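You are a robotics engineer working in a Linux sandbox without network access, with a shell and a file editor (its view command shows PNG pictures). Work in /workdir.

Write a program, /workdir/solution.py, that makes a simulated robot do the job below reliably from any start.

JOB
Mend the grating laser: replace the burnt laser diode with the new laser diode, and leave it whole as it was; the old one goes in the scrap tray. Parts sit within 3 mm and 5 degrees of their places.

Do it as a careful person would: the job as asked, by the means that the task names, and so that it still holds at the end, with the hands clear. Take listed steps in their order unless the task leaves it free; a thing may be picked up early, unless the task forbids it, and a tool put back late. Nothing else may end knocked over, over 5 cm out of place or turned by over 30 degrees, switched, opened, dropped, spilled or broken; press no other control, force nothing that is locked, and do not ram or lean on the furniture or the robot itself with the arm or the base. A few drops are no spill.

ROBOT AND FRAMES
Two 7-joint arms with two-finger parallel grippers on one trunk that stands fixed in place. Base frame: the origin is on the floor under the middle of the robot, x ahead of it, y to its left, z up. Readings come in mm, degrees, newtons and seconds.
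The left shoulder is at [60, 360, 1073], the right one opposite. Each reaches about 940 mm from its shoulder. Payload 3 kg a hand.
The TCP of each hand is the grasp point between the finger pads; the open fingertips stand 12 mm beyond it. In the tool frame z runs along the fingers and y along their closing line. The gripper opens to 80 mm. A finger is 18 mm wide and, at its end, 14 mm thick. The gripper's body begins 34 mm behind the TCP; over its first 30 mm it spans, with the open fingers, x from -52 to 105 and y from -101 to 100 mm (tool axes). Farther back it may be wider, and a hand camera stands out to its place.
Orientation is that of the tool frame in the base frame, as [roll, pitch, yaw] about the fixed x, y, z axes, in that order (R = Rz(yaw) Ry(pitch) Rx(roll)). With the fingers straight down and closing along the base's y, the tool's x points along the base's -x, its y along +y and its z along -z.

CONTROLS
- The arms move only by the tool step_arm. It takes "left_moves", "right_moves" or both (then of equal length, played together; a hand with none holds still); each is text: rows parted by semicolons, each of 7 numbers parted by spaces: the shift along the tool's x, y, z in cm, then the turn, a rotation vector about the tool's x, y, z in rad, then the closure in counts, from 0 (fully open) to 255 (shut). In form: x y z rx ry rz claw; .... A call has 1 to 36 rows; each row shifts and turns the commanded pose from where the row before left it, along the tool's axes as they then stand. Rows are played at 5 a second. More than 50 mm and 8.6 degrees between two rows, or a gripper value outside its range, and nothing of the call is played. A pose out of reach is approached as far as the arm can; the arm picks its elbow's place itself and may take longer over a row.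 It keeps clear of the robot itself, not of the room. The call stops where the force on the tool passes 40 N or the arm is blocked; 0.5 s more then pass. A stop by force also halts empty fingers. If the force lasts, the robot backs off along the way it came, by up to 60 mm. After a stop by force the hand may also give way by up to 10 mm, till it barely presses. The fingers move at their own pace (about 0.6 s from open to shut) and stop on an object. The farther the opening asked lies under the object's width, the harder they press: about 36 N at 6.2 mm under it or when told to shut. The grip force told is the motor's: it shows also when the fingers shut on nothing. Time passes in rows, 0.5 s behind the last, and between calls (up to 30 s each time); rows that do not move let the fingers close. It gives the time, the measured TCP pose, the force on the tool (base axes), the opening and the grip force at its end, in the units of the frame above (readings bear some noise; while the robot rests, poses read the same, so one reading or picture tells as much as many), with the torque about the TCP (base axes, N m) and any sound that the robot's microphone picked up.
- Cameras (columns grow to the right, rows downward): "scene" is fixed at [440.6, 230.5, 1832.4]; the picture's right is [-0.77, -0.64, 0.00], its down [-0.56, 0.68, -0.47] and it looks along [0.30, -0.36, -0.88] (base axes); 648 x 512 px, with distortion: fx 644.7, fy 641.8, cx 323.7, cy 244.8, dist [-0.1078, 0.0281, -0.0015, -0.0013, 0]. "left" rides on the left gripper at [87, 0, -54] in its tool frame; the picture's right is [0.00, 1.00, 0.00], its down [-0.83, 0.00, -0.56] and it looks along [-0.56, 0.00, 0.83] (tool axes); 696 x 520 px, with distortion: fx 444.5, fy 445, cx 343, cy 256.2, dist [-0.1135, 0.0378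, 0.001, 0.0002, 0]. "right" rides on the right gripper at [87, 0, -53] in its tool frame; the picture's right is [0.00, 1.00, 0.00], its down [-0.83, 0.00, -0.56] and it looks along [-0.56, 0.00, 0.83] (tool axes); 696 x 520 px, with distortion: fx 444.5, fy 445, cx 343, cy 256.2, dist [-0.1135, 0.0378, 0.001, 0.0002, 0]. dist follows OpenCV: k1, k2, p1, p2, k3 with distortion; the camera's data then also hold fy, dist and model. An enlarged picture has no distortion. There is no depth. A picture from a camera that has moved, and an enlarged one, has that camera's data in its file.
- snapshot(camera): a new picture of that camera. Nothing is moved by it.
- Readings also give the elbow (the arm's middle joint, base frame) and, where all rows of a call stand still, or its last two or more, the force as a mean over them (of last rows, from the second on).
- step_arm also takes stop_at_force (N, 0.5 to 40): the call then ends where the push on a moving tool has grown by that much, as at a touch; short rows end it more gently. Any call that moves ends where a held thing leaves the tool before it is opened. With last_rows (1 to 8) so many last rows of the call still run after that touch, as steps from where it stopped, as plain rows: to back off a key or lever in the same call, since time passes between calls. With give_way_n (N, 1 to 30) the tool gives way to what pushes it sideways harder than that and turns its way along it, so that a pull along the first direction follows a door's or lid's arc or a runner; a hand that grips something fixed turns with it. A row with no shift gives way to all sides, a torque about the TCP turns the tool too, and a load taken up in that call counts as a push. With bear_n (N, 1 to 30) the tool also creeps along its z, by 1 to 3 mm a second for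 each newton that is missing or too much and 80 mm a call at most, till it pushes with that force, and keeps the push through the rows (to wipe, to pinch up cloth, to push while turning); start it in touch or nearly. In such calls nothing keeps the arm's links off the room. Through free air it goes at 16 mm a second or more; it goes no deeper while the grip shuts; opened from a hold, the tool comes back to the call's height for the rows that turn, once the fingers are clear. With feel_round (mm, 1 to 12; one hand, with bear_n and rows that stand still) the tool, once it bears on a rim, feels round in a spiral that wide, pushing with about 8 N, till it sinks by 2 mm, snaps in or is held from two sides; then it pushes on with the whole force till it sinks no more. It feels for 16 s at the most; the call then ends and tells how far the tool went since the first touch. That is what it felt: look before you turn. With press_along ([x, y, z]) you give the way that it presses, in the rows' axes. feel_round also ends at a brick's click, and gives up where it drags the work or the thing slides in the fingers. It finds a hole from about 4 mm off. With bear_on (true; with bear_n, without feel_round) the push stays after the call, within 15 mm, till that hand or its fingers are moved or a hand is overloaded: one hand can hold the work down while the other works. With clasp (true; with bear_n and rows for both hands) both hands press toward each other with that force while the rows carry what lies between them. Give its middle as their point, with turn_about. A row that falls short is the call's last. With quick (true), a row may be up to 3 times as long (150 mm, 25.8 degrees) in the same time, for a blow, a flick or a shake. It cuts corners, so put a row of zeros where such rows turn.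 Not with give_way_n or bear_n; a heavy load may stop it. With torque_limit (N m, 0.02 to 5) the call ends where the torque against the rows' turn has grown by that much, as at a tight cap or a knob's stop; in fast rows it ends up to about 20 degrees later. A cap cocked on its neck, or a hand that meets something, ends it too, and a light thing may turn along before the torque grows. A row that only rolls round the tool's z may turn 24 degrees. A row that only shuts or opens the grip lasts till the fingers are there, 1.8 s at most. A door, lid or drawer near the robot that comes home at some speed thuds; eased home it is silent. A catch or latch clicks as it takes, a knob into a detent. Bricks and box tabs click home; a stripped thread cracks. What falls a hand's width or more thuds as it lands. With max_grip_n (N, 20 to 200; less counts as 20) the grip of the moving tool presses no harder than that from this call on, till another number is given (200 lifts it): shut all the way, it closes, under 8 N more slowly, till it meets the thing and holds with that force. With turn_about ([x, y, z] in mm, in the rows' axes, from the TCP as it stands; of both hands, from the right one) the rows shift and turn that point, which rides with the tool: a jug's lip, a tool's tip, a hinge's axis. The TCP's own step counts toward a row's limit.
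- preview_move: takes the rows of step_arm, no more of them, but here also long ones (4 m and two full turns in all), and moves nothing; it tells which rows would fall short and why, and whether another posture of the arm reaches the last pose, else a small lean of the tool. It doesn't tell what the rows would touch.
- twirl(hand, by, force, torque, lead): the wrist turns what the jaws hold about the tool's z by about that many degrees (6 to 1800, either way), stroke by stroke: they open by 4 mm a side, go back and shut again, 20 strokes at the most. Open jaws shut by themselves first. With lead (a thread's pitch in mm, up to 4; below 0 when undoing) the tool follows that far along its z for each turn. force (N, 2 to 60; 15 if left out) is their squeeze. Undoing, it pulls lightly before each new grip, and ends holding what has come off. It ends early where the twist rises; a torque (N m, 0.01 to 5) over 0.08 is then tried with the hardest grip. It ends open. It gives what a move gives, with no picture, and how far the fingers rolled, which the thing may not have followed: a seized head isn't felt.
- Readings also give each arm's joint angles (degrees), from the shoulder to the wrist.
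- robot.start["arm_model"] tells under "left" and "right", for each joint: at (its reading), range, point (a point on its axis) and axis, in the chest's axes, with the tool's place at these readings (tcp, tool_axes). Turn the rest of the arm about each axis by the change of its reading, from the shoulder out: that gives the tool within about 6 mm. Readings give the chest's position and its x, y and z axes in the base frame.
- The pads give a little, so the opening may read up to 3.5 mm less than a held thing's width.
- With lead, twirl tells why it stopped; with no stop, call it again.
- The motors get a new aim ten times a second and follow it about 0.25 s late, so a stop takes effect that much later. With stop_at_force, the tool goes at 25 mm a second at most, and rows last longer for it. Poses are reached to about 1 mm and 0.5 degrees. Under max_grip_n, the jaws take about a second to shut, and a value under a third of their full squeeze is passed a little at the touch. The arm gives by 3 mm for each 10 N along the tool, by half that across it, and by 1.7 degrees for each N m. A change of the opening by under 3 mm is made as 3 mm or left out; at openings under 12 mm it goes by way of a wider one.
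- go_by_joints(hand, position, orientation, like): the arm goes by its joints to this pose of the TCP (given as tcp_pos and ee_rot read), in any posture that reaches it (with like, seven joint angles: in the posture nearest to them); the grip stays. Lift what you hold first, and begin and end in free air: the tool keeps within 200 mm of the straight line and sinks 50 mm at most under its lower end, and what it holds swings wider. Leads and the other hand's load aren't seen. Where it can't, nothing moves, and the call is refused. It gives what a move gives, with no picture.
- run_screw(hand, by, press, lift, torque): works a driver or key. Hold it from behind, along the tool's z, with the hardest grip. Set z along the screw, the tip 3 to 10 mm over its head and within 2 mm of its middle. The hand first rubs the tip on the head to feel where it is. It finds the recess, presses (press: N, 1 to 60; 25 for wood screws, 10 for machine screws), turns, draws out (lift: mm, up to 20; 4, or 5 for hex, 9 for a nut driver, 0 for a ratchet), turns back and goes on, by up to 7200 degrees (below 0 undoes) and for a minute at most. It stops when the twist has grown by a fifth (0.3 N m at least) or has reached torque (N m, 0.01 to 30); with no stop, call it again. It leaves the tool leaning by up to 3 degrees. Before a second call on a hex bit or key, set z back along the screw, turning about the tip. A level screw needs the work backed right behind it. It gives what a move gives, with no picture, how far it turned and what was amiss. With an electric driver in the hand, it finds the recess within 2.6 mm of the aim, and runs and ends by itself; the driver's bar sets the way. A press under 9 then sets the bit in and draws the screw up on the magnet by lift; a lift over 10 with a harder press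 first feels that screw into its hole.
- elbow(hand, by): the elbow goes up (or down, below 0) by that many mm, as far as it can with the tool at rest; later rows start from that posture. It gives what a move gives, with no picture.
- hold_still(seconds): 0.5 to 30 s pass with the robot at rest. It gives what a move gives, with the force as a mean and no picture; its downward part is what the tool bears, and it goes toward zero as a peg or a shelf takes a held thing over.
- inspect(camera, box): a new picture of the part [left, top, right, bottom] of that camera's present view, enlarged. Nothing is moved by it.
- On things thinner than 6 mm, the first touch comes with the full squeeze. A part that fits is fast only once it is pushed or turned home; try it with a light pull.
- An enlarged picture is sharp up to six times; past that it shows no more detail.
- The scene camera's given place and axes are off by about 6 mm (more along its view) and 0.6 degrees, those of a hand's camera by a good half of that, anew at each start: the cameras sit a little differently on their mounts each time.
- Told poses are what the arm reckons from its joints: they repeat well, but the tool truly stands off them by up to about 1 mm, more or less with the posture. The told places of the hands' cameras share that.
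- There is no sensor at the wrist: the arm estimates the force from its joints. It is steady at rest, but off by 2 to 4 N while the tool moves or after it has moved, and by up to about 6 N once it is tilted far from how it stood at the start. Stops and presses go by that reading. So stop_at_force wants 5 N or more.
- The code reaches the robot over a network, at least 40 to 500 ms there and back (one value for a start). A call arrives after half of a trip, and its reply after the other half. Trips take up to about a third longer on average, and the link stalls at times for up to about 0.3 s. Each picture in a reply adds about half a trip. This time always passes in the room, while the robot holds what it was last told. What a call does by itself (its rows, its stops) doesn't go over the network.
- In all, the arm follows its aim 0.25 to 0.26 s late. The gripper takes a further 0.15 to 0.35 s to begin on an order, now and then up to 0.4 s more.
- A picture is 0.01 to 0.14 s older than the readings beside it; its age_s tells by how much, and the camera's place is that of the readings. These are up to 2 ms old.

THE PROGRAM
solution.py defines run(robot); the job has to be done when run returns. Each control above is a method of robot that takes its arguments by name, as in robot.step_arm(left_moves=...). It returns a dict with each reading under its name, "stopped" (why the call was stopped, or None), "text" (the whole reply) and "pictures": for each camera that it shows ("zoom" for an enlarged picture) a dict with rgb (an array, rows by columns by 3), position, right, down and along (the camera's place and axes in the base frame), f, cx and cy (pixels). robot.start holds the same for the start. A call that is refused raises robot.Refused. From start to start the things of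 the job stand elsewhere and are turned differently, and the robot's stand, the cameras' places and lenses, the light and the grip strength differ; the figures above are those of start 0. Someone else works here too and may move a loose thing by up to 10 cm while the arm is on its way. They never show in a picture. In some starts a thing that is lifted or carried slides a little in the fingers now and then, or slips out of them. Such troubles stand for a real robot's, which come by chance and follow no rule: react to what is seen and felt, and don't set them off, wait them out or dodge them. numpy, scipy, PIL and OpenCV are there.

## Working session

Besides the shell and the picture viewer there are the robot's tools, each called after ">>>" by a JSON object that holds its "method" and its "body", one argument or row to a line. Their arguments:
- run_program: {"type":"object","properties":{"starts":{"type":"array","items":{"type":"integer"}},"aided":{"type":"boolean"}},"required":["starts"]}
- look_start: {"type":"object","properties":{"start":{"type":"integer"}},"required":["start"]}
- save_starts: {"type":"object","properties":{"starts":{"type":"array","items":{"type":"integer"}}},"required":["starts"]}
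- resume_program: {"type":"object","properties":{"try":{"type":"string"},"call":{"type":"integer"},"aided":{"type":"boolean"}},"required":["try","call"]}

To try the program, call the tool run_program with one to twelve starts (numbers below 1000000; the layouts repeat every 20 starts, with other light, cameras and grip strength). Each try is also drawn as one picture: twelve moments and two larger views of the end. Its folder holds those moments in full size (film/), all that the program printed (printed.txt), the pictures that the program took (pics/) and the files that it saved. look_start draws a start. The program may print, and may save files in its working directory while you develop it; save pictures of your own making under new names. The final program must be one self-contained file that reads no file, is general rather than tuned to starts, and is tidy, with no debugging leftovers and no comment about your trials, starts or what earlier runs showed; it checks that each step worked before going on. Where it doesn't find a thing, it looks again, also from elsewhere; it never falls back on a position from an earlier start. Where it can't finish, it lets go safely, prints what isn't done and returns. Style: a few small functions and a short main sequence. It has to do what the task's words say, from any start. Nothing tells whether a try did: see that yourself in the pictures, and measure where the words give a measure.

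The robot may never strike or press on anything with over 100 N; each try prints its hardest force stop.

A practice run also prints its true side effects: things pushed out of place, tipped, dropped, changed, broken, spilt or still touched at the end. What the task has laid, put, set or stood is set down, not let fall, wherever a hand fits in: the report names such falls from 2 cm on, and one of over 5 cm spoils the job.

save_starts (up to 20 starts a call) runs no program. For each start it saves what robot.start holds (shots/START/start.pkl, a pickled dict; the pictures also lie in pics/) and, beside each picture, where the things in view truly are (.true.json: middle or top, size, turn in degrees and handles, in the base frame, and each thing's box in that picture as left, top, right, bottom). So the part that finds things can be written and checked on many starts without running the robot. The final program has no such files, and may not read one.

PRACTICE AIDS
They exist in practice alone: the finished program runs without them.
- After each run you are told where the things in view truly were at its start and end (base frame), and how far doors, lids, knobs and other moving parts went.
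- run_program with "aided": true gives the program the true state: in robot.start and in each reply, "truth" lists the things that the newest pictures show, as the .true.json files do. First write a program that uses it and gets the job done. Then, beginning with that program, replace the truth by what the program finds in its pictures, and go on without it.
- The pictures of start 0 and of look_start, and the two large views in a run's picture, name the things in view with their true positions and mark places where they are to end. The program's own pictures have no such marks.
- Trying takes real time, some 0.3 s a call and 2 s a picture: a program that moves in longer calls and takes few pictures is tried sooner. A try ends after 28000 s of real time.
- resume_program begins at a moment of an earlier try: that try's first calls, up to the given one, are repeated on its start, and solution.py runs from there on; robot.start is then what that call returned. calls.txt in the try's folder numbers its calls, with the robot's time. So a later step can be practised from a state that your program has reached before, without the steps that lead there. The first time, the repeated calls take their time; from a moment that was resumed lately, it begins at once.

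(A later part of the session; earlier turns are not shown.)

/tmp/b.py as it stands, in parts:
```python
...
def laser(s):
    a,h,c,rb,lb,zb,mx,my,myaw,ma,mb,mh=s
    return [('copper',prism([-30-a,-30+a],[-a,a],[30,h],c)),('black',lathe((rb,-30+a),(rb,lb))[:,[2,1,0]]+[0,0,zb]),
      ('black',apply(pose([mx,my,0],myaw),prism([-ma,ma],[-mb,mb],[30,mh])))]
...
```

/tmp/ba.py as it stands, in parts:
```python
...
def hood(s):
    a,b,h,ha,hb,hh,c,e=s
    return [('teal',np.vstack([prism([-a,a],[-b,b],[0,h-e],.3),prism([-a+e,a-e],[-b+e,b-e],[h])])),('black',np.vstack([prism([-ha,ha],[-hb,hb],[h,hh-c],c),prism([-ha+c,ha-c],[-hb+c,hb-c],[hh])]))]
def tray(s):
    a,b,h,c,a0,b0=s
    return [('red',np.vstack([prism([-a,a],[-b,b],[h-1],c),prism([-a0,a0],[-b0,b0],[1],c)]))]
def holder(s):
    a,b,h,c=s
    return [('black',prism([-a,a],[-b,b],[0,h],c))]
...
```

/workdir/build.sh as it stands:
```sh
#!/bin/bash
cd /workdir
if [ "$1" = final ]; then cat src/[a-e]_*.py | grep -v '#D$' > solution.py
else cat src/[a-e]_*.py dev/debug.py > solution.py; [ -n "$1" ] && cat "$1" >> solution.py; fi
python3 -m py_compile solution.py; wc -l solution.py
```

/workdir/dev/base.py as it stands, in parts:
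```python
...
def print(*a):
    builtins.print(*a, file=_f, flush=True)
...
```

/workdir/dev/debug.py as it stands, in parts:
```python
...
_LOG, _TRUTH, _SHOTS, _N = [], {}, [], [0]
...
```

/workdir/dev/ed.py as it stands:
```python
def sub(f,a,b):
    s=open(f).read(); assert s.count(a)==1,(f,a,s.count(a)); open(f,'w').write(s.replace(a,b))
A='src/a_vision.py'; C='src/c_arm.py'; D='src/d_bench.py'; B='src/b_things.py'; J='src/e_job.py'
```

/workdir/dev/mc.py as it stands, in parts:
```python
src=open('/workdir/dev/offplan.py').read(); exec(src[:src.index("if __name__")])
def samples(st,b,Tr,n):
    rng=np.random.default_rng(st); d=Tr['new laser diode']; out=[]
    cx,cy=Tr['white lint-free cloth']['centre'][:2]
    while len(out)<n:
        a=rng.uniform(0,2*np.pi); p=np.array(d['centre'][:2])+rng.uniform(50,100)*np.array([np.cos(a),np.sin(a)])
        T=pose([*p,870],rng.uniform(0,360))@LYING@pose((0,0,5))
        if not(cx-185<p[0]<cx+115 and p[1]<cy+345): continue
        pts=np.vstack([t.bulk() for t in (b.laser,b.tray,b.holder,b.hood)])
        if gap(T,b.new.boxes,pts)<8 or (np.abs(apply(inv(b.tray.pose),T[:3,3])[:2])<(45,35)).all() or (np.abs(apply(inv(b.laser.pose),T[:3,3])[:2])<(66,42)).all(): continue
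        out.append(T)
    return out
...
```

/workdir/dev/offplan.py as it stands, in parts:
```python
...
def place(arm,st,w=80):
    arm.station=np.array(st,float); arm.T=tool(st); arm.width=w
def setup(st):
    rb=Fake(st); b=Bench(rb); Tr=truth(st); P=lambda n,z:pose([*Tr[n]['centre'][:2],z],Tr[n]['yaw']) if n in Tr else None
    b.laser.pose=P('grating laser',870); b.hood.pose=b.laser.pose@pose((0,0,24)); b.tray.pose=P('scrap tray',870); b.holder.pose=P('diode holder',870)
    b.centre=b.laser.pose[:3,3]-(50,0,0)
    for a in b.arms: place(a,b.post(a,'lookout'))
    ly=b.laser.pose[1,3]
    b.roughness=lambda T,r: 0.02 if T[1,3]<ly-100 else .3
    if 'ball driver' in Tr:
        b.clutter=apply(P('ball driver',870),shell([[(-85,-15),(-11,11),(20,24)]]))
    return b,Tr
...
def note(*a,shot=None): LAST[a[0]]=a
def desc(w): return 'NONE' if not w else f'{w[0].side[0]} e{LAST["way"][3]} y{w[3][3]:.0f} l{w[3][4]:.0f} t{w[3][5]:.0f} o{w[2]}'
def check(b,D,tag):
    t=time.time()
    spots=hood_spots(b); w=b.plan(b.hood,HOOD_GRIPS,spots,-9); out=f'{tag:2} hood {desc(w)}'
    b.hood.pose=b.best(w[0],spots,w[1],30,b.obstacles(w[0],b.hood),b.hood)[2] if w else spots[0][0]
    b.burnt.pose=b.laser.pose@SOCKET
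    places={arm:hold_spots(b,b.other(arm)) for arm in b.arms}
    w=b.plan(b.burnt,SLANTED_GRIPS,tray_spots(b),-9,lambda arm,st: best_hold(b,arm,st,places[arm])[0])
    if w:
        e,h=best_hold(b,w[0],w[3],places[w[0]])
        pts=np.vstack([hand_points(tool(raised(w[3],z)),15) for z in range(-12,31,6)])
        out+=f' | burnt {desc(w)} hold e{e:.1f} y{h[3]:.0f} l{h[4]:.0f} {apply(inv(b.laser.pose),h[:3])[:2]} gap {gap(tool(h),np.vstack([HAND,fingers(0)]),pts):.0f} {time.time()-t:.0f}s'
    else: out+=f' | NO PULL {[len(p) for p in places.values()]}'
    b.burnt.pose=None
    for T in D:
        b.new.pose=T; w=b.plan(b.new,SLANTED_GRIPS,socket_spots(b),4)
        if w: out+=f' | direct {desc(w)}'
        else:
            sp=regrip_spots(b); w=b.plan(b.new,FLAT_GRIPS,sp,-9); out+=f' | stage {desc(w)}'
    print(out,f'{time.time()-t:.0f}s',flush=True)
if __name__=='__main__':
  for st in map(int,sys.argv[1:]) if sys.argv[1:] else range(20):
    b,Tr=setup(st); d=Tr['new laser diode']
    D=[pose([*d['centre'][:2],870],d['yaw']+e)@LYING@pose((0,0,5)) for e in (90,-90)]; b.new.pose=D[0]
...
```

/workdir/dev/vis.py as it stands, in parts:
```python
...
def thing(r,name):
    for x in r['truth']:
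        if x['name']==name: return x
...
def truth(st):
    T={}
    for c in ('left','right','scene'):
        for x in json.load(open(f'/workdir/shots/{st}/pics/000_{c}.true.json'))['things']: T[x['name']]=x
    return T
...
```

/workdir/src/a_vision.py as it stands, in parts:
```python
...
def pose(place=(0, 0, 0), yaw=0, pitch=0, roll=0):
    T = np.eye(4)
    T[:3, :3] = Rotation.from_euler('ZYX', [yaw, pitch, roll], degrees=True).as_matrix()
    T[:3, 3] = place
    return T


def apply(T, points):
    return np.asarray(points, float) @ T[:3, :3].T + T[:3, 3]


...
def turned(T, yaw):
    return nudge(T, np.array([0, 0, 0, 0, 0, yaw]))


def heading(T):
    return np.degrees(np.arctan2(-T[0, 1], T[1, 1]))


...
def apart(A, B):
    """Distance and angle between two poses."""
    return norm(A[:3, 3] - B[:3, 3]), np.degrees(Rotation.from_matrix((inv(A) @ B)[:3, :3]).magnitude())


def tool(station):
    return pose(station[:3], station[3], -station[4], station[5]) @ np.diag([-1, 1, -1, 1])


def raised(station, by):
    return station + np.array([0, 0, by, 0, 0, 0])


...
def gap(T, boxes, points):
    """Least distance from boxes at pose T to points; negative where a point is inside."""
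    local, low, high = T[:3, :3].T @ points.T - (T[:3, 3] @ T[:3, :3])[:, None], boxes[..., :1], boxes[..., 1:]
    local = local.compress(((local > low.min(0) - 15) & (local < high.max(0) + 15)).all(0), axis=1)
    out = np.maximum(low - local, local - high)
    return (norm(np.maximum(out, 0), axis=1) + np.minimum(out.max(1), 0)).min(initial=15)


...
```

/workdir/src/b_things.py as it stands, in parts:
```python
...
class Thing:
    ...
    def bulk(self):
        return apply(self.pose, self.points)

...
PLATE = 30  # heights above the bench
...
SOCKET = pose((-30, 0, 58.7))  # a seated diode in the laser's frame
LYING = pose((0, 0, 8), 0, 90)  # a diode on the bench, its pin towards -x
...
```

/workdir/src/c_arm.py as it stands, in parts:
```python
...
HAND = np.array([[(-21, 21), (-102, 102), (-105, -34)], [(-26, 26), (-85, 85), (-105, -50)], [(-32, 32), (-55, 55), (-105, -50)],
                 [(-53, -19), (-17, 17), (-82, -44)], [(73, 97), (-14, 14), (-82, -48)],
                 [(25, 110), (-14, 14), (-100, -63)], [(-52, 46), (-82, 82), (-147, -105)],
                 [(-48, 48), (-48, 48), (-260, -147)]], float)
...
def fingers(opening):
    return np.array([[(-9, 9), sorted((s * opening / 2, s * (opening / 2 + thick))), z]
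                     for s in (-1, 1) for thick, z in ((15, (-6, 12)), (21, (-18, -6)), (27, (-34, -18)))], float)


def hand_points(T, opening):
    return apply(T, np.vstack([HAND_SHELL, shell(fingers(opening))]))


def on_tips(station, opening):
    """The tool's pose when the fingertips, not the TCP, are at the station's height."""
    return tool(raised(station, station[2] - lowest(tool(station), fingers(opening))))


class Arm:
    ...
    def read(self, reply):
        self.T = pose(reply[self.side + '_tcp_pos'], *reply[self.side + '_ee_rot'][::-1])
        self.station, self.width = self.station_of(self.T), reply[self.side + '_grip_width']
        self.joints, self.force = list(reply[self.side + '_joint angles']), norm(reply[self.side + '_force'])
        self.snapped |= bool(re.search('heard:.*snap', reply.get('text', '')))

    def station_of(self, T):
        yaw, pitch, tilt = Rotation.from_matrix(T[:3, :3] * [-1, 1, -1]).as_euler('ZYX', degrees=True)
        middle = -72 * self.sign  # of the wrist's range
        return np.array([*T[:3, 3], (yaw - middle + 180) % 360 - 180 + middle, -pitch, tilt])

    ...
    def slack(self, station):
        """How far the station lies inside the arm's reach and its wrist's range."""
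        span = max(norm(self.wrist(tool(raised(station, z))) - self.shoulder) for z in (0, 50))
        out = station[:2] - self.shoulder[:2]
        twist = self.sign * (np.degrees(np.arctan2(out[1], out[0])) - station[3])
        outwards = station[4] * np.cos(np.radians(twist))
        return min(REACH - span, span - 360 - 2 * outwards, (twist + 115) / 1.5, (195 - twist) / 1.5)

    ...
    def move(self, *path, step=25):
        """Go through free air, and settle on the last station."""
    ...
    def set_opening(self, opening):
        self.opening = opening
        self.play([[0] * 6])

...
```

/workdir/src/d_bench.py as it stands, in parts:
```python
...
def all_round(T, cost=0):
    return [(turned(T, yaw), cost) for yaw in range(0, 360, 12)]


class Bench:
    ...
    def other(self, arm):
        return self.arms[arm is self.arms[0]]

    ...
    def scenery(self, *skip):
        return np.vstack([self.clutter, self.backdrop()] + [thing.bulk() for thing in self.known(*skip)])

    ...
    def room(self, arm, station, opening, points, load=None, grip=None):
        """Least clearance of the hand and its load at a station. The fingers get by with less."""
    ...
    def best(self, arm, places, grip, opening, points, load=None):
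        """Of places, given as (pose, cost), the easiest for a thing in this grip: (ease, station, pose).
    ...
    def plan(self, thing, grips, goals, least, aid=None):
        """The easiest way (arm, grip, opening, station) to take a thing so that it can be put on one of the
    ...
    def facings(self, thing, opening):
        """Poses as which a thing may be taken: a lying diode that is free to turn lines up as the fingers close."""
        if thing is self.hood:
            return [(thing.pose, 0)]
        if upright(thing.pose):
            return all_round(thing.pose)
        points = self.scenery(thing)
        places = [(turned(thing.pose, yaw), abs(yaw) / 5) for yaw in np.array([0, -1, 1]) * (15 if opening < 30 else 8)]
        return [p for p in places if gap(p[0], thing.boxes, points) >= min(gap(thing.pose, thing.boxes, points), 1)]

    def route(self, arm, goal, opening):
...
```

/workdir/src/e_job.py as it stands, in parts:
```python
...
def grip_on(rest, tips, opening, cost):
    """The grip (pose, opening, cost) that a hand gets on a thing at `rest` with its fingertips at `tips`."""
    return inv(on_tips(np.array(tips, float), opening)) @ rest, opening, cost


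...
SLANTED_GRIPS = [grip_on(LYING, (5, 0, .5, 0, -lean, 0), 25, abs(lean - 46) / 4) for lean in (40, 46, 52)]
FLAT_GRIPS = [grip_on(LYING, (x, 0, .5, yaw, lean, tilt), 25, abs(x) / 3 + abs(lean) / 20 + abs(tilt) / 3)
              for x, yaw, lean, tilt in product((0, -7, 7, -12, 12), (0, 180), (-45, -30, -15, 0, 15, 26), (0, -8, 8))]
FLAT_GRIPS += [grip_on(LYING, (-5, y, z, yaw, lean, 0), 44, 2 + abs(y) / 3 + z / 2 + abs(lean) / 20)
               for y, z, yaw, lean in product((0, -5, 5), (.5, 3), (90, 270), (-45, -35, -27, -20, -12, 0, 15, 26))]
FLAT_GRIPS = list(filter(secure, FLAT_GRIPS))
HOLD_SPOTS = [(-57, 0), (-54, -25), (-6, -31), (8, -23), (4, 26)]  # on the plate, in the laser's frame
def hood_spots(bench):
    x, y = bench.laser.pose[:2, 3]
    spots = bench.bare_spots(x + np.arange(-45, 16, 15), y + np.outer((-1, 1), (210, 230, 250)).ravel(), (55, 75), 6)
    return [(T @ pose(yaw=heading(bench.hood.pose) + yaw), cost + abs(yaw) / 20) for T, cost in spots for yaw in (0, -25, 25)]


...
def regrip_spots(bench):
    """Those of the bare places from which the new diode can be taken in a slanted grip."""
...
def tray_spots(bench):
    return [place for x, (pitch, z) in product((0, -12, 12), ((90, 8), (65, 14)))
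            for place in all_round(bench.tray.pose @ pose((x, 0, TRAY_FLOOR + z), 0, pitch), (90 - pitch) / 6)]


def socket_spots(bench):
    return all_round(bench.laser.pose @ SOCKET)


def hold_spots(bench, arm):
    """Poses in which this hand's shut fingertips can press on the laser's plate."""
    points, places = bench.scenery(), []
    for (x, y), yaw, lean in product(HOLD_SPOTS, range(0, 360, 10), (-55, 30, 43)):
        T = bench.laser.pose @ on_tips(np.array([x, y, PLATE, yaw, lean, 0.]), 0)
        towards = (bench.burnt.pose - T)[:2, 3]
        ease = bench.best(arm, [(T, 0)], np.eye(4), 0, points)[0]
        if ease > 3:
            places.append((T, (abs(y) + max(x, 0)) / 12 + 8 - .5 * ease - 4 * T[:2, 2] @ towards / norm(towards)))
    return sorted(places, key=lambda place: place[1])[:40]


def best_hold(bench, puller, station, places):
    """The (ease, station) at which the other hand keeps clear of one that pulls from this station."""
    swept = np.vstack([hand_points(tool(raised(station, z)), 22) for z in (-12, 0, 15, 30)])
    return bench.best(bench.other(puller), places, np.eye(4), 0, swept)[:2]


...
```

View /tmp/m.jpg

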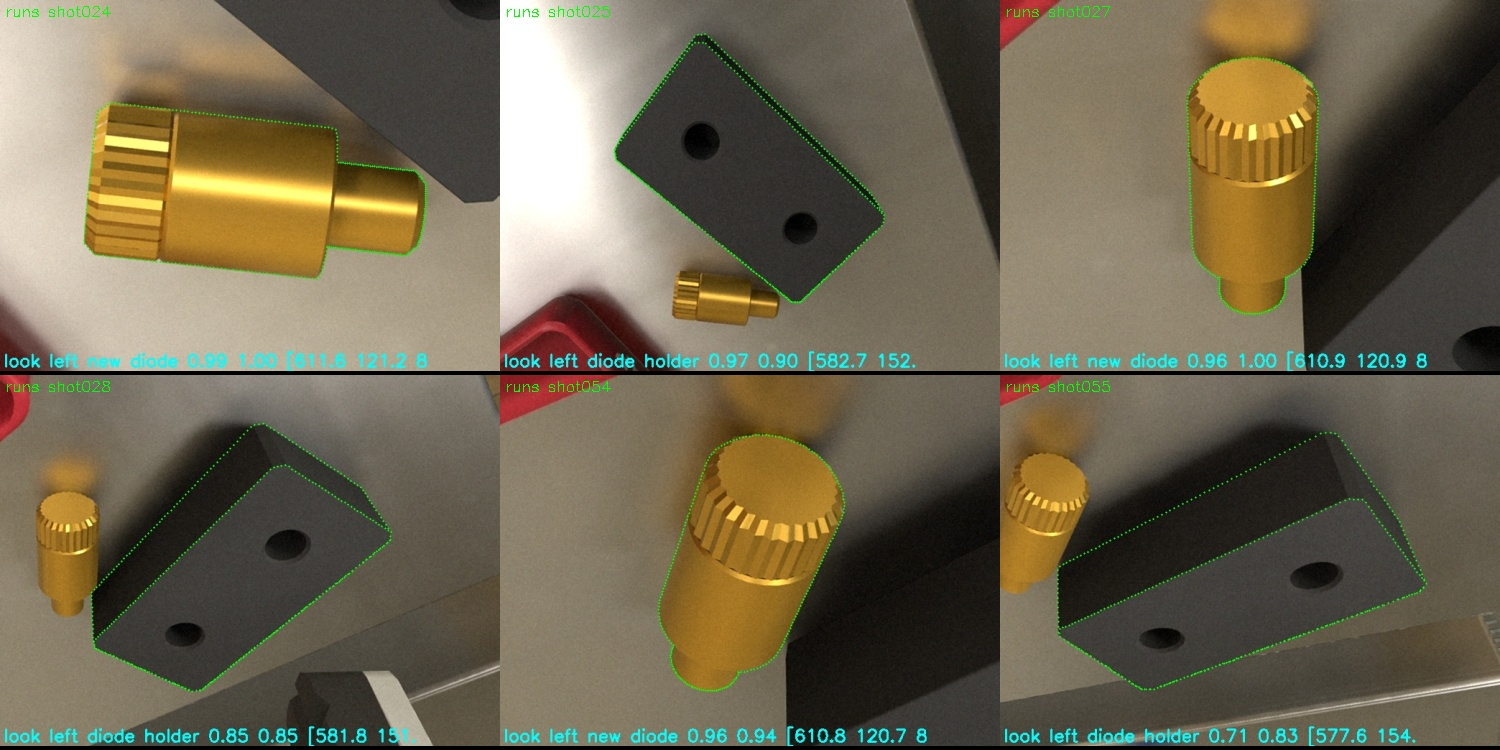

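```bash
cd /workdir; export OMP_NUM_THREADS=1 OPENBLAS_NUM_THREADS=1; cat > /tmp/h.py <<'E'
src=open('/workdir/dev/offplan.py').read(); exec(src[:src.index("if __name__")])
for st in range(20):
    Tr=truth(st); print(st,[n for n in ('diode holder','new laser diode','white lint-free cloth','ball driver','scrap tray') if n not in Tr],end='; ')
print()
b,Tr=setup(18); b.hood.pose=hood_spots(b)[0][0]; b.burnt.pose=b.laser.pose@SOCKET
pts=b.scenery(b.burnt)
places={arm:hold_spots(b,b.other(arm)) for arm in b.arms}
for arm in b.arms:
    print(arm.side,'holds by other',len(places[arm]),[(tuple(np.round(apply(inv(b.laser.pose),T[:3,3])[:2]).astype(int)),tuple(np.round(b.other(arm).station_of(T)[3:5]).astype(int))) for T,c in places[arm]][:40])
    for g,o,c in SLANTED_GRIPS[::2]:
        for T,_ in all_round(b.burnt.pose):
            s=arm.station_of(T@inv(g))
            if arm.slack(s)>-25: 
                e,h=best_hold(b,arm,s,places[arm])
                print(arm.side,s[3:5],'slack %.0f room %.0f hold %.1f'%(arm.slack(s),b.room(arm,s,o,pts),e))
E
python3 /tmp/h.py | sed 's/np.int64//g; s/[()]//g' | cut -c1-900
```

```text
0 ['white lint-free cloth']; 1 []; 2 []; 3 []; 4 []; 5 []; 6 []; 7 []; 8 []; 9 []; 10 []; 11 []; 12 []; 13 []; 14 []; 15 []; 16 []; 17 []; 18 []; 19 []; 
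right holds by other 27 [-6, -31, -24, 30, -6, -31, -194, -55, 8, -23, -194, -55, -6, -31, -14, 30, -6, -31, -34, 30, -6, -31, -4, 30, -6, -31, -44, 30, -6, -31, -204, -55, -6, -31, -4, 43, 8, -23, -24, 30, 8, -23, -204, -55, -6, -31, -184, -55, 8, -23, -34, 30, 8, -23, -14, 43, 8, -23, -74, 43, -6, -31, 6, 30, 8, -23, -64, 30, -6, -31, -54, 30, 8, -23, -74, 30, 8, -23, -14, 30, -6, -31, -44, 43, 8, -23, -64, 43, -6, -31, -54, 43, 8, -23, -44, 30, 8, -23, -84, 43, 8, -23, -54, 30, -6, -31, -84, 43]
right [-72.  50.] slack -22 room 15 hold -99.0
right [-60.  50.] slack 15 room 15 hold -99.0
right [-48.  50.] slack 32 room 15 hold -99.0
right [-36.  50.] slack 40 room 15 hold -99.0
right [-24.  50.] slack 48 room 15 hold -99.0
right [-12.  50.] slack 56 room 15 hold -99.0
right [ 0. 50.] slack 64 room 7 hold -99.0
right [12. 50.] slack 72 room -1 hold -99.0
right [24. 50.] slack 80 room 2 hold -99.0
right [36. 50.] slack 88 room 6 hold -99.0
right [48. 50.] slack 96 room 2 hold -99.0
right [60. 50.] slack 102 room -1 hold -99.0
right [72. 50.] slack 83 room 7 hold -99.0
right [84. 50.] slack 54 room 12 hold -99.0
right [96. 50.] slack 20 room 11 hold -2.8
right [108.  50.] slack -16 room 7 hold 5.0
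right [-72.  38.] slack -17 room 15 hold -99.0
right [-60.  38.] slack 12 room 15 hold -99.0
right [-48.  38.] slack 32 room 15 hold -99.0
right [-36.  38.] slack 40 room 15 hold -99.0
right [-24.  38.] slack 48 room 15 hold -99.0
right [-12.  38.] slack 56 room 15 hold -99.0
right [ 0. 38.] slack 64 room 15 hold -99.0
right [12. 38.] slack 72 room 15 hold -99.0
right [24. 38.] slack 80 room 14 hold -99.0
right [36. 38.] slack 88 room 14 hold -99.0
right [48. 38.] slack 96 room 12 hold -99.0
right [60. 38.] slack 88 room 13 hold -99.0
right [72. 38.] slack 68 room 15 hold -99.0
right [84. 38.] slack 44 room 15 hold -99.0
right [96. 38.] slack 17 room 15 hold -5.4
right [108.  38.] slack -12 room 11 hold 1.4
left holds by other 40 [-6, -31, 156, -55, 8, -23, 166, -55, 8, -23, 156, -55, -6, -31, -24, 30, -6, -31, 166, -55, -6, -31, -14, 30, -6, -31, 146, -55, -6, -31, -34, 30, 8, -23, 146, -55, -6, -31, -4, 30, 8, -23, 56, 30, 4, 26, 36, 30, -6, -31, 136, -55, -6, -31, -44, 30, 8, -23, 76, 30, 8, -23, -24, 30, -6, -31, -4, 43, 8, -23, 66, 30, 4, 26, 6, 30, -6, -31, 176, -55, 8, -23, -14, 43, 8, -23, -34, 30, 4, 26, 26, 30, 8, -23, -64, 30, -6, -31, 6, 30, 8, -23, 46, 30, 8, -23, 176, -55, -6, -31, 56, 30, -6, -31, 126, -55, 4, 26, -4, 30, -6, -31, -54, 30, 8, -23, -14, 30, 8, -23, 116, -55, 8, -23, 136, -55, -6, -31, -44, 43, 8, -23, -64, 43, 4, 26, 16, 30, -6, -31, 46, 30, -6, -31, -54, 43, 8, -23, 86, 30]
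left [-84.  50.] slack -0 room 15 hold -99.0
left [-72.  50.] slack 21 room 15 hold -99.0
left [-60.  50.] slack 36 room 15 hold -99.0
left [-48.  50.] slack 44 room 15 hold -99.0
left [-36.  50.] slack 47 room 15 hold -99.0
left [-24.  50.] slack 47 room 15 hold -99.0
left [-12.  50.] slack 43 room 15 hold -99.0
left [ 0. 50.] slack 34 room 7 hold -99.0
left [12. 50.] slack 17 room -1 hold -99.0
left [24. 50.] slack -5 room 2 hold -99.0
left [-84.  38.] slack -15 room 15 hold -99.0
left [-72.  38.] slack 4 room 15 hold -99.0
left [-60.  38.] slack 19 room 15 hold -99.0
left [-48.  38.] slack 28 room 15 hold -99.0
left [-36.  38.] slack 32 room 15 hold -99.0
left [-24.  38.] slack 31 room 15 hold -99.0
left [-12.  38.] slack 26 room 15 hold -99.0
left [ 0. 38.] slack 16 room 15 hold -99.0
left [12. 38.] slack 1 room 15 hold -99.0
left [24. 38.] slack -19 room 14 hold -99.0
```

```bash
cd /workdir; export OMP_NUM_THREADS=1 OPENBLAS_NUM_THREADS=1; python3 - <<'E'
exec(open('dev/ed.py').read())
sub(J,"""    for (x, y), yaw, lean in product(HOLD_SPOTS, range(0, 360, 10), (-55, 30, 43)):
        T = bench.laser.pose @ on_tips(np.array([x, y, PLATE, yaw, lean, 0.]), 0)
""","""    for (x, y), yaw, lean, tilt in product(HOLD_SPOTS, range(0, 360, 10), (-55, -40, 30, 43), (0, -14, 14)):
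        T = bench.laser.pose @ on_tips(np.array([x, y, PLATE, yaw, lean, tilt], float), 0)
""")
sub(J,"""            places.append((T, (abs(y) + max(x, 0)) / 12 + 8 - .5 * ease - 4 * T[:2, 2] @ towards / norm(towards)))
    return sorted(places, key=lambda place: place[1])[:40]
""","""            cost = (abs(y) + max(x, 0) + 2 * abs(tilt)) / 12 + 8 - ease / 2 - 4 * T[:2, 2] @ towards / norm(towards)
            places.append((T, cost))
    return sorted(places, key=lambda place: place[1])
""")
sub(J,"""    return bench.best(bench.other(puller), places, np.eye(4), 0, swept)[:2]
""","""    opposite = [(T, cost) for T, cost in places if T[:2, 2] @ tool(station)[:2, 2] < -.15]
    return bench.best(bench.other(puller), opposite, np.eye(4), 0, swept)[:2]
""")
E
cat > dev/mcpull.py <<'E'
src=open('/workdir/dev/offplan.py').read(); exec(src[:src.index("if __name__")])
def pull(b):
    t=time.time(); b.burnt.pose=b.laser.pose@SOCKET
    places={arm:hold_spots(b,b.other(arm)) for arm in b.arms}; t1=time.time()-t
    w=b.plan(b.burnt,PULL_GRIPS if 'PULL_GRIPS' in globals() else SLANTED_GRIPS,tray_spots(b),-9,lambda arm,st: best_hold(b,arm,st,places[arm])[0])
    if not w: return f'NO PULL {[len(p) for p in places.values()]}'
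    e,h=best_hold(b,w[0],w[3],places[w[0]])
    pts=np.vstack([hand_points(tool(raised(w[3],z)),15) for z in range(-12,31,6)])
    return f'{desc(w)} sl{w[0].slack(w[3]):.0f} hold e{e:.1f} y{h[3]:.0f} l{h[4]:.0f} t{h[5]:.0f} sl{b.other(w[0]).slack(h):.0f} {apply(inv(b.laser.pose),h[:3])[:2]} gap {gap(tool(h),np.vstack([HAND,fingers(0)]),pts):.0f} {t1:.0f}s {time.time()-t:.0f}s'
for a in sys.argv[1:]:
    st=int(a); b,Tr=setup(st%20)
    if st>=20:
        rng=np.random.default_rng(st); new=pose([rng.uniform(725,805),rng.uniform(-140,90),870],rng.uniform(-155,-45))
        d=new[:3,3]-b.laser.pose[:3,3]; b.laser.pose=new; b.tray.pose=pose(d)@b.tray.pose; b.holder.pose=pose(d)@b.holder.pose; b.centre=b.centre+d; b.clutter=b.clutter+d
    b.hood.pose=pose([b.laser.pose[0,3]-15,b.laser.pose[1,3]-220,870],heading(b.laser.pose))
    print(st,b.laser.pose[:2,3],round(heading(b.laser.pose)),pull(b),flush=True)
E
(python3 dev/mcpull.py 18 10 9 5 2 100 101 102 103 104 105 106 > /tmp/o1.txt 2>&1 &  python3 dev/mcpull.py 7 13 19 14 107 108 109 110 111 112 113 114 > /tmp/o2.txt 2>&1; wait); cat /tmp/o1.txt /tmp/o2.txt
```

```text
18 [ 795. -117.] -144 l e1.5 y-72 l44 t0 o25 sl14 hold e3.5 y126 l30 t-14 sl27 [ 4. 26.] gap 12 2s 4s
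10 [756.  15.] -147 l e2.1 y-99 l44 t0 o25 sl36 hold e4.1 y53 l30 t14 sl72 [ 4. 26.] gap 15 2s 5s
9 [775.  12.] -94 l e2.5 y-70 l44 t0 o25 sl99 hold e5.1 y106 l43 t0 sl37 [  8. -23.] gap 8 2s 4s
5 [ 741. -136.] -79 l e1.5 y-79 l44 t0 o25 sl74 hold e6.9 y121 l30 t0 sl61 [  8. -23.] gap 12 2s 4s
2 [ 765. -111.] -121 l e0.8 y-85 l50 t-0 o25 sl38 hold e4.3 y49 l43 t14 sl97 [ 4. 26.] gap 15 2s 5s
100 [792.  -3.] -123 l e2.3 y-87 l44 t0 o25 sl37 hold e5.4 y67 l30 t-0 sl46 [ 4. 26.] gap 14 2s 4s
101 [800. -57.] -69 l e5.3 y-93 l50 t0 o25 sl31 hold e8.8 y61 l43 t-0 sl102 [ -6. -31.] gap 12 2s 4s
102 [738.  -5.] -64 l e5.9 y-112 l50 t0 o25 sl51 hold e9.5 y56 l30 t0 sl95 [ -6. -31.] gap 15 3s 5s
103 [750. -88.] -135 l e3.0 y-99 l44 t0 o25 sl16 hold e6.1 y55 l30 t-0 sl100 [ 4. 26.] gap 14 4s 6s
104 [792.  19.] -131 l e3.5 y-95 l44 t0 o25 sl18 hold e5.5 y59 l30 t-0 sl49 [ 4. 26.] gap 14 2s 4s
105 [776.  88.] -144 l e1.1 y-96 l50 t0 o25 sl39 hold e4.6 y46 l30 t14 sl34 [ 4. 26.] gap 15 1s 3s
106 [ 804. -131.] -141 l e-5.1 y-45 l44 t-0 o25 sl25 hold e-3.1 y129 l30 t-14 sl14 [ 4. 26.] gap 6 2s 3s
7 [ 799. -126.] -86 l e3.1 y-74 l50 t-0 o25 sl39 hold e6.6 y114 l30 t-0 sl29 [  8. -23.] gap 12 2s 3s
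13 [761.  71.] -90 l e2.5 y-66 l44 t0 o25 sl99 hold e4.9 y120 l30 t-14 sl48 [  8. -23.] gap 6 2s 4s
19 [769.  84.] -90 l e3.8 y-78 l44 t0 o25 sl90 hold e5.8 y120 l30 t-14 sl35 [  8. -23.] gap 9 2s 3s
14 [759. -26.] -58 l e4.4 y-82 l50 t-0 o25 sl94 hold e9.1 y72 l43 t0 sl99 [ -6. -31.] gap 12 2s 4s
107 [777. -30.] -100 l e4.1 y-88 l44 t0 o25 sl54 hold e6.1 y110 l30 t-14 sl73 [  8. -23.] gap 9 2s 3s
108 [793.   5.] -142 l e2.0 y-94 l44 t0 o25 sl12 hold e4.0 y58 l30 t14 sl29 [ 4. 26.] gap 15 2s 4s
109 [768.  54.] -72 l e5.8 y-108 l50 t0 o25 sl40 hold e9.4 y58 l30 t0 sl94 [ -6. -31.] gap 15 2s 3s
110 [799. -22.] -77 l e4.6 y-89 l50 t0 o25 sl49 hold e8.1 y63 l43 t0 sl102 [ -6. -31.] gap 10 3s 6s
111 [ 737. -101.] -99 l e3.4 y-87 l50 t-0 o25 sl74 hold e6.9 y101 l30 t-0 sl77 [  8. -23.] gap 12 4s 7s
112 [734.  54.] -67 l e5.9 y-115 l50 t0 o25 sl56 hold e9.5 y53 l30 t0 sl90 [ -6. -31.] gap 15 2s 4s
113 [ 731. -105.] -139 r e2.4 y113 l50 t-0 o25 sl33 hold e6.3 y-39 l43 t-0 sl80 [ -6. -31.] gap 7 2s 5s
114 [ 783. -107.] -107 l e1.4 y-83 l44 t0 o25 sl27 hold e7.2 y73 l30 t0 sl69 [ 4. 26.] gap 15 2s 4s
```

```bash
cd /workdir; export OMP_NUM_THREADS=1 OPENBLAS_NUM_THREADS=1; python3 - <<'E'
exec(open('dev/ed.py').read())
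sub(J,"max(x, 0) + 2 * abs(tilt)","max(x, 0) + 3 * abs(tilt)")
sub(J,"""FLAT_GRIPS = [grip_on(LYING, (x, 0, .5, yaw, lean, tilt), 25, abs(x) / 3 + abs(lean) / 20 + abs(tilt) / 3)
              for x, yaw, lean, tilt in product((0, -7, 7, -12, 12), (0, 180), (-45, -30, -15, 0, 15, 26), (0, -8, 8))]
""","""FLAT_GRIPS = [grip_on(LYING, (x, y, .5, yaw, lean, tilt), 25, (abs(x) + abs(tilt)) / 3 + abs(y) + abs(lean) / 20)
              for x, (y, tilt), yaw, lean in product((0, -7, 7, -12, 12), ((0, 0), (-2.5, 0), (2.5, 0), (0, -8), (0, 8)),
                                                     (0, 180), (-45, -30, -15, 0, 15, 26))]
""")
sub(D,"""        points = self.scenery(thing)
        places = [(turned(thing.pose, yaw), abs(yaw) / 5) for yaw in np.array([0, -1, 1]) * (15 if opening < 30 else 8)]
        return [p for p in places if gap(p[0], thing.boxes, points) >= min(gap(thing.pose, thing.boxes, points), 1)]
""","""        return [(turned(thing.pose, yaw), abs(yaw) / 5) for yaw in np.array([0, -1, 1]) * (15 if opening < 30 else 8)]
""")
sub(D,"a lying diode that is free to turn lines up","a lying diode lines up")
E
cat > dev/mcpick.py <<'E'
src=open('/workdir/dev/offplan.py').read(); exec(src[:src.index("if __name__")])
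for a in sys.argv[1:]:
    st=int(a); b,Tr=setup(st%20); d=Tr['new laser diode']; t=time.time()
    b.hood.pose=pose([b.laser.pose[0,3]-30,b.laser.pose[1,3]-220,870],heading(b.laser.pose))
    b.new.pose=pose([*d['centre'][:2],870],d['yaw']-90)@LYING@pose((0,0,5))
    w=b.plan(b.new,SLANTED_GRIPS,socket_spots(b),4); k='direct'
    if not w: w=b.plan(b.new,FLAT_GRIPS,regrip_spots(b),-9); k='stage'
    if not w: print(st,'NONE'); continue
    T=tool(w[3]); pts=b.scenery(b.new); F=T@w[1]
    print(st,k,desc(w),'facing %.0f'%apart(F,b.new.pose)[1],'tcp',apply(inv(F),T[:3,3])[1:],'fingergap %.1f handgap %.1f slack %.0f'%(gap(T,fingers(w[2]),pts),gap(T,HAND,pts),w[0].slack(w[3])),'%.0fs'%(time.time()-t),flush=True)
E
(python3 dev/mcpick.py 0 1 2 3 4 5 6 7 8 9 > /tmp/o1.txt 2>&1 &  python3 dev/mcpick.py 10 11 12 13 14 15 16 17 18 19 > /tmp/o2.txt 2>&1; wait); cat /tmp/o1.txt /tmp/o2.txt
```

```text
0 stage l e-0.3 y-187 l-20 t0 o44 facing 0 tcp [-0. -5.] fingergap 11.1 handgap 6.7 slack 19 1s
1 stage r e8.8 y-37 l-0 t0 o25 facing 0 tcp [0. 0.] fingergap 15.0 handgap 15.0 slack 32 1s
2 stage r e6.7 y99 l-15 t0 o25 facing 15 tcp [ 0. -0.] fingergap 13.6 handgap 15.0 slack 82 1s
3 direct l e9.1 y-151 l-40 t0 o25 facing 0 tcp [0. 5.] fingergap 11.7 handgap 15.0 slack 39 0s
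4 stage r e6.5 y128 l-0 t0 o44 facing 0 tcp [ 0. -5.] fingergap 9.8 handgap 14.5 slack 36 2s
5 stage r e7.9 y8 l15 t-0 o25 facing 0 tcp [0. 0.] fingergap 13.6 handgap 15.0 slack 62 2s
6 stage l e-4.8 y16 l15 t0 o25 facing 15 tcp [-0. 12.] fingergap 6.5 handgap 6.4 slack 16 1s
7 stage r e-7.0 y209 l-27 t0 o44 facing 0 tcp [-0. -5.] fingergap 8.8 handgap 0.5 slack 4 0s
8 stage l e5.1 y-32 l15 t0 o25 facing 15 tcp [0. 0.] fingergap 15.0 handgap 13.3 slack 87 1s
9 stage l e6.0 y-53 l-0 t0 o25 facing 0 tcp [0. 0.] fingergap 15.0 handgap 15.0 slack 100 3s
10 stage r e7.8 y7 l15 t0 o25 facing 0 tcp [-0. -0.] fingergap 14.8 handgap 15.0 slack 49 2s
11 stage r e6.6 y158 l-0 t0 o44 facing 0 tcp [ 0. -5.] fingergap 15.0 handgap 12.3 slack 46 3s
12 stage r e6.5 y-19 l-0 t0 o44 facing 8 tcp [ 0. -5.] fingergap 8.2 handgap 15.0 slack 48 1s
13 stage l e0.8 y-45 l15 t0 o44 facing 8 tcp [ 5. -5.] fingergap 4.7 handgap 15.0 slack 87 1s
14 stage r e8.8 y187 l-0 t0 o25 facing 0 tcp [-0.  0.] fingergap 15.0 handgap 15.0 slack 30 1s
15 stage r e7.4 y10 l-0 t0 o25 facing 15 tcp [-0.  0.] fingergap 10.0 handgap 15.0 slack 64 1s
16 direct l e1.2 y65 l-40 t-0 o25 facing 15 tcp [-0.  5.] fingergap 15.0 handgap 9.1 slack 18 0s
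17 stage r e3.2 y98 l-0 t0 o25 facing 15 tcp [ 0. 12.] fingergap 6.3 handgap 15.0 slack 89 2s
18 stage r e4.8 y111 l-0 t0 o44 facing 8 tcp [-5. -5.] fingergap 7.1 handgap 15.0 slack 73 1s
19 stage l e8.0 y-12 l-0 t0 o25 facing 0 tcp [0. 0.] fingergap 12.8 handgap 15.0 slack 73 1s
```

```bash
cd /workdir; export OMP_NUM_THREADS=1 OPENBLAS_NUM_THREADS=1; cat > /tmp/h.py <<'E'
src=open('/workdir/dev/offplan.py').read(); exec(src[:src.index("if __name__")])
np.set_printoptions(precision=1)
b,Tr=setup(13); d=Tr['new laser diode']; print(d,Tr['diode holder'])
b.hood.pose=pose([b.laser.pose[0,3]-30,b.laser.pose[1,3]-220,870],heading(b.laser.pose))
for k in range(2):
    b.new.pose=pose([*d['centre'][:2],870],d['yaw']-90)@LYING@pose((0,0,5))
    if k: b.new.pose=pose([611.6,121.2,870],-126.8)@LYING; b.holder.pose=pose([582.7,152.1,869.5],109.5)
    print(b.new.pose[:3,3],b.new.pose[:3,2],gap(b.new.pose,b.new.boxes,b.holder.bulk()))
    w=b.plan(b.new,FLAT_GRIPS,regrip_spots(b),-9); T=tool(w[3]); pts=b.scenery(b.new); F=T@w[1]
    print(desc(w),w[3],'facing %.0f'%apart(F,b.new.pose)[1],'tcp',apply(inv(F),T[:3,3])[1:],'fingergap %.1f handgap %.1f slack %.0f'%(gap(T,fingers(w[2]),pts),gap(T,HAND,pts),w[0].slack(w[3])))
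E
python3 /tmp/h.py; grep -E "^\[10[3-6]\]" runs/019_start13/debug.txt | cut -c1-200
```

```text
{'name': 'new laser diode', 'centre': [615.0, 124.0, 878.0], 'size': [16.0, 16.0, 35.0], 'yaw': -37.0, 'tilt': 90, 'foot_top_z': [867.0, 889.0], 'box': [288, 318, 307, 327]} {'name': 'diode holder', 'centre': [583.0, 151.0, 879.0], 'size': [38.0, 72.0, 18.0], 'yaw': -70.0, 'tilt': 0, 'foot_top_z': [870.0, 888.0], 'box': [273, 326, 320, 367]}
[612. 120. 878.] [-0.6 -0.8  0. ] 1.0767283281467366
l e0.8 y-45 l15 t0 o44 [619.1 120.  884.4 -45.   15.    0. ] facing 8 tcp [ 5. -5.] fingergap 4.7 handgap 15.0 slack 87
[611.6 121.2 878. ] [-0.6 -0.8  0. ] 0.6350570937238796
l e1.1 y-45 l-0 t0 o44 [618.7 121.2 882.5 -44.8  -0.    0. ] facing 8 tcp [ 5. -5.] fingergap 4.5 handgap 15.0 slack 91
[103] look left new diode 0.99 1.00 [611.6 121.2 878.1] yaw -126.8 z [-0.599, -0.801, 0.0]   ERR [-0.4  1.2  0.1] tyaw -37.0 tilt 90 shot024
[104] look left diode holder 0.97 0.90 [582.7 152.1 869.5] yaw 109.5 z [0.0, 0.0, 1.0]   ERR [-0.3  1.1 -0.5] tyaw -70.0 tilt 0 shot025
[105] look left scrap tray 0.71 0.63 [636.   48.4 868.5] yaw 6.0 z [0.0, 0.0, 1.0]   ERR [ 1.  -0.6 -1.5] tyaw -174.0 tilt 0 shot026
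[106] way new diode left -6.2 [604.4 111.6 882.6  53.2  -0.    0. ] 25 99 
```

```bash
cd /workdir; cat > dev/drop.py <<'E'

# ---- practice of the recovery: let the burnt diode go once over the laser
_carry_to = carry_to
_dropped = []
def carry_to(bench, arm, target, goals_of, above):
    if arm.load is bench.burnt and not _dropped:
        _dropped.append(1)
        rng = np.random.default_rng(int(abs(bench.laser.pose[0, 3] * 1000)))
        d = rng.choice([0, 0, 20, 40]); u = (bench.tray.pose - arm.T)[:2, 3]; u *= d / norm(u)
        arm.move(arm.station + np.array([*u, 0, 0, 0, 0]))
        note('DROP', d)
        arm.set_opening(22); arm.set_opening(0)
    return _carry_to(bench, arm, target, goals_of, above)
_regroup = regroup
def regroup(bench):
    """regroup"""
    _regroup(bench)
    t = _TRUTH.get('burnt laser diode')
    if t and bench.laser.pose is not None: note('TRUE burnt', apply(inv(bench.laser.pose), t['centre']), t['yaw'], t['tilt'])
E
./build.sh dev/drop.py
```

```text
1203 solution.py
```

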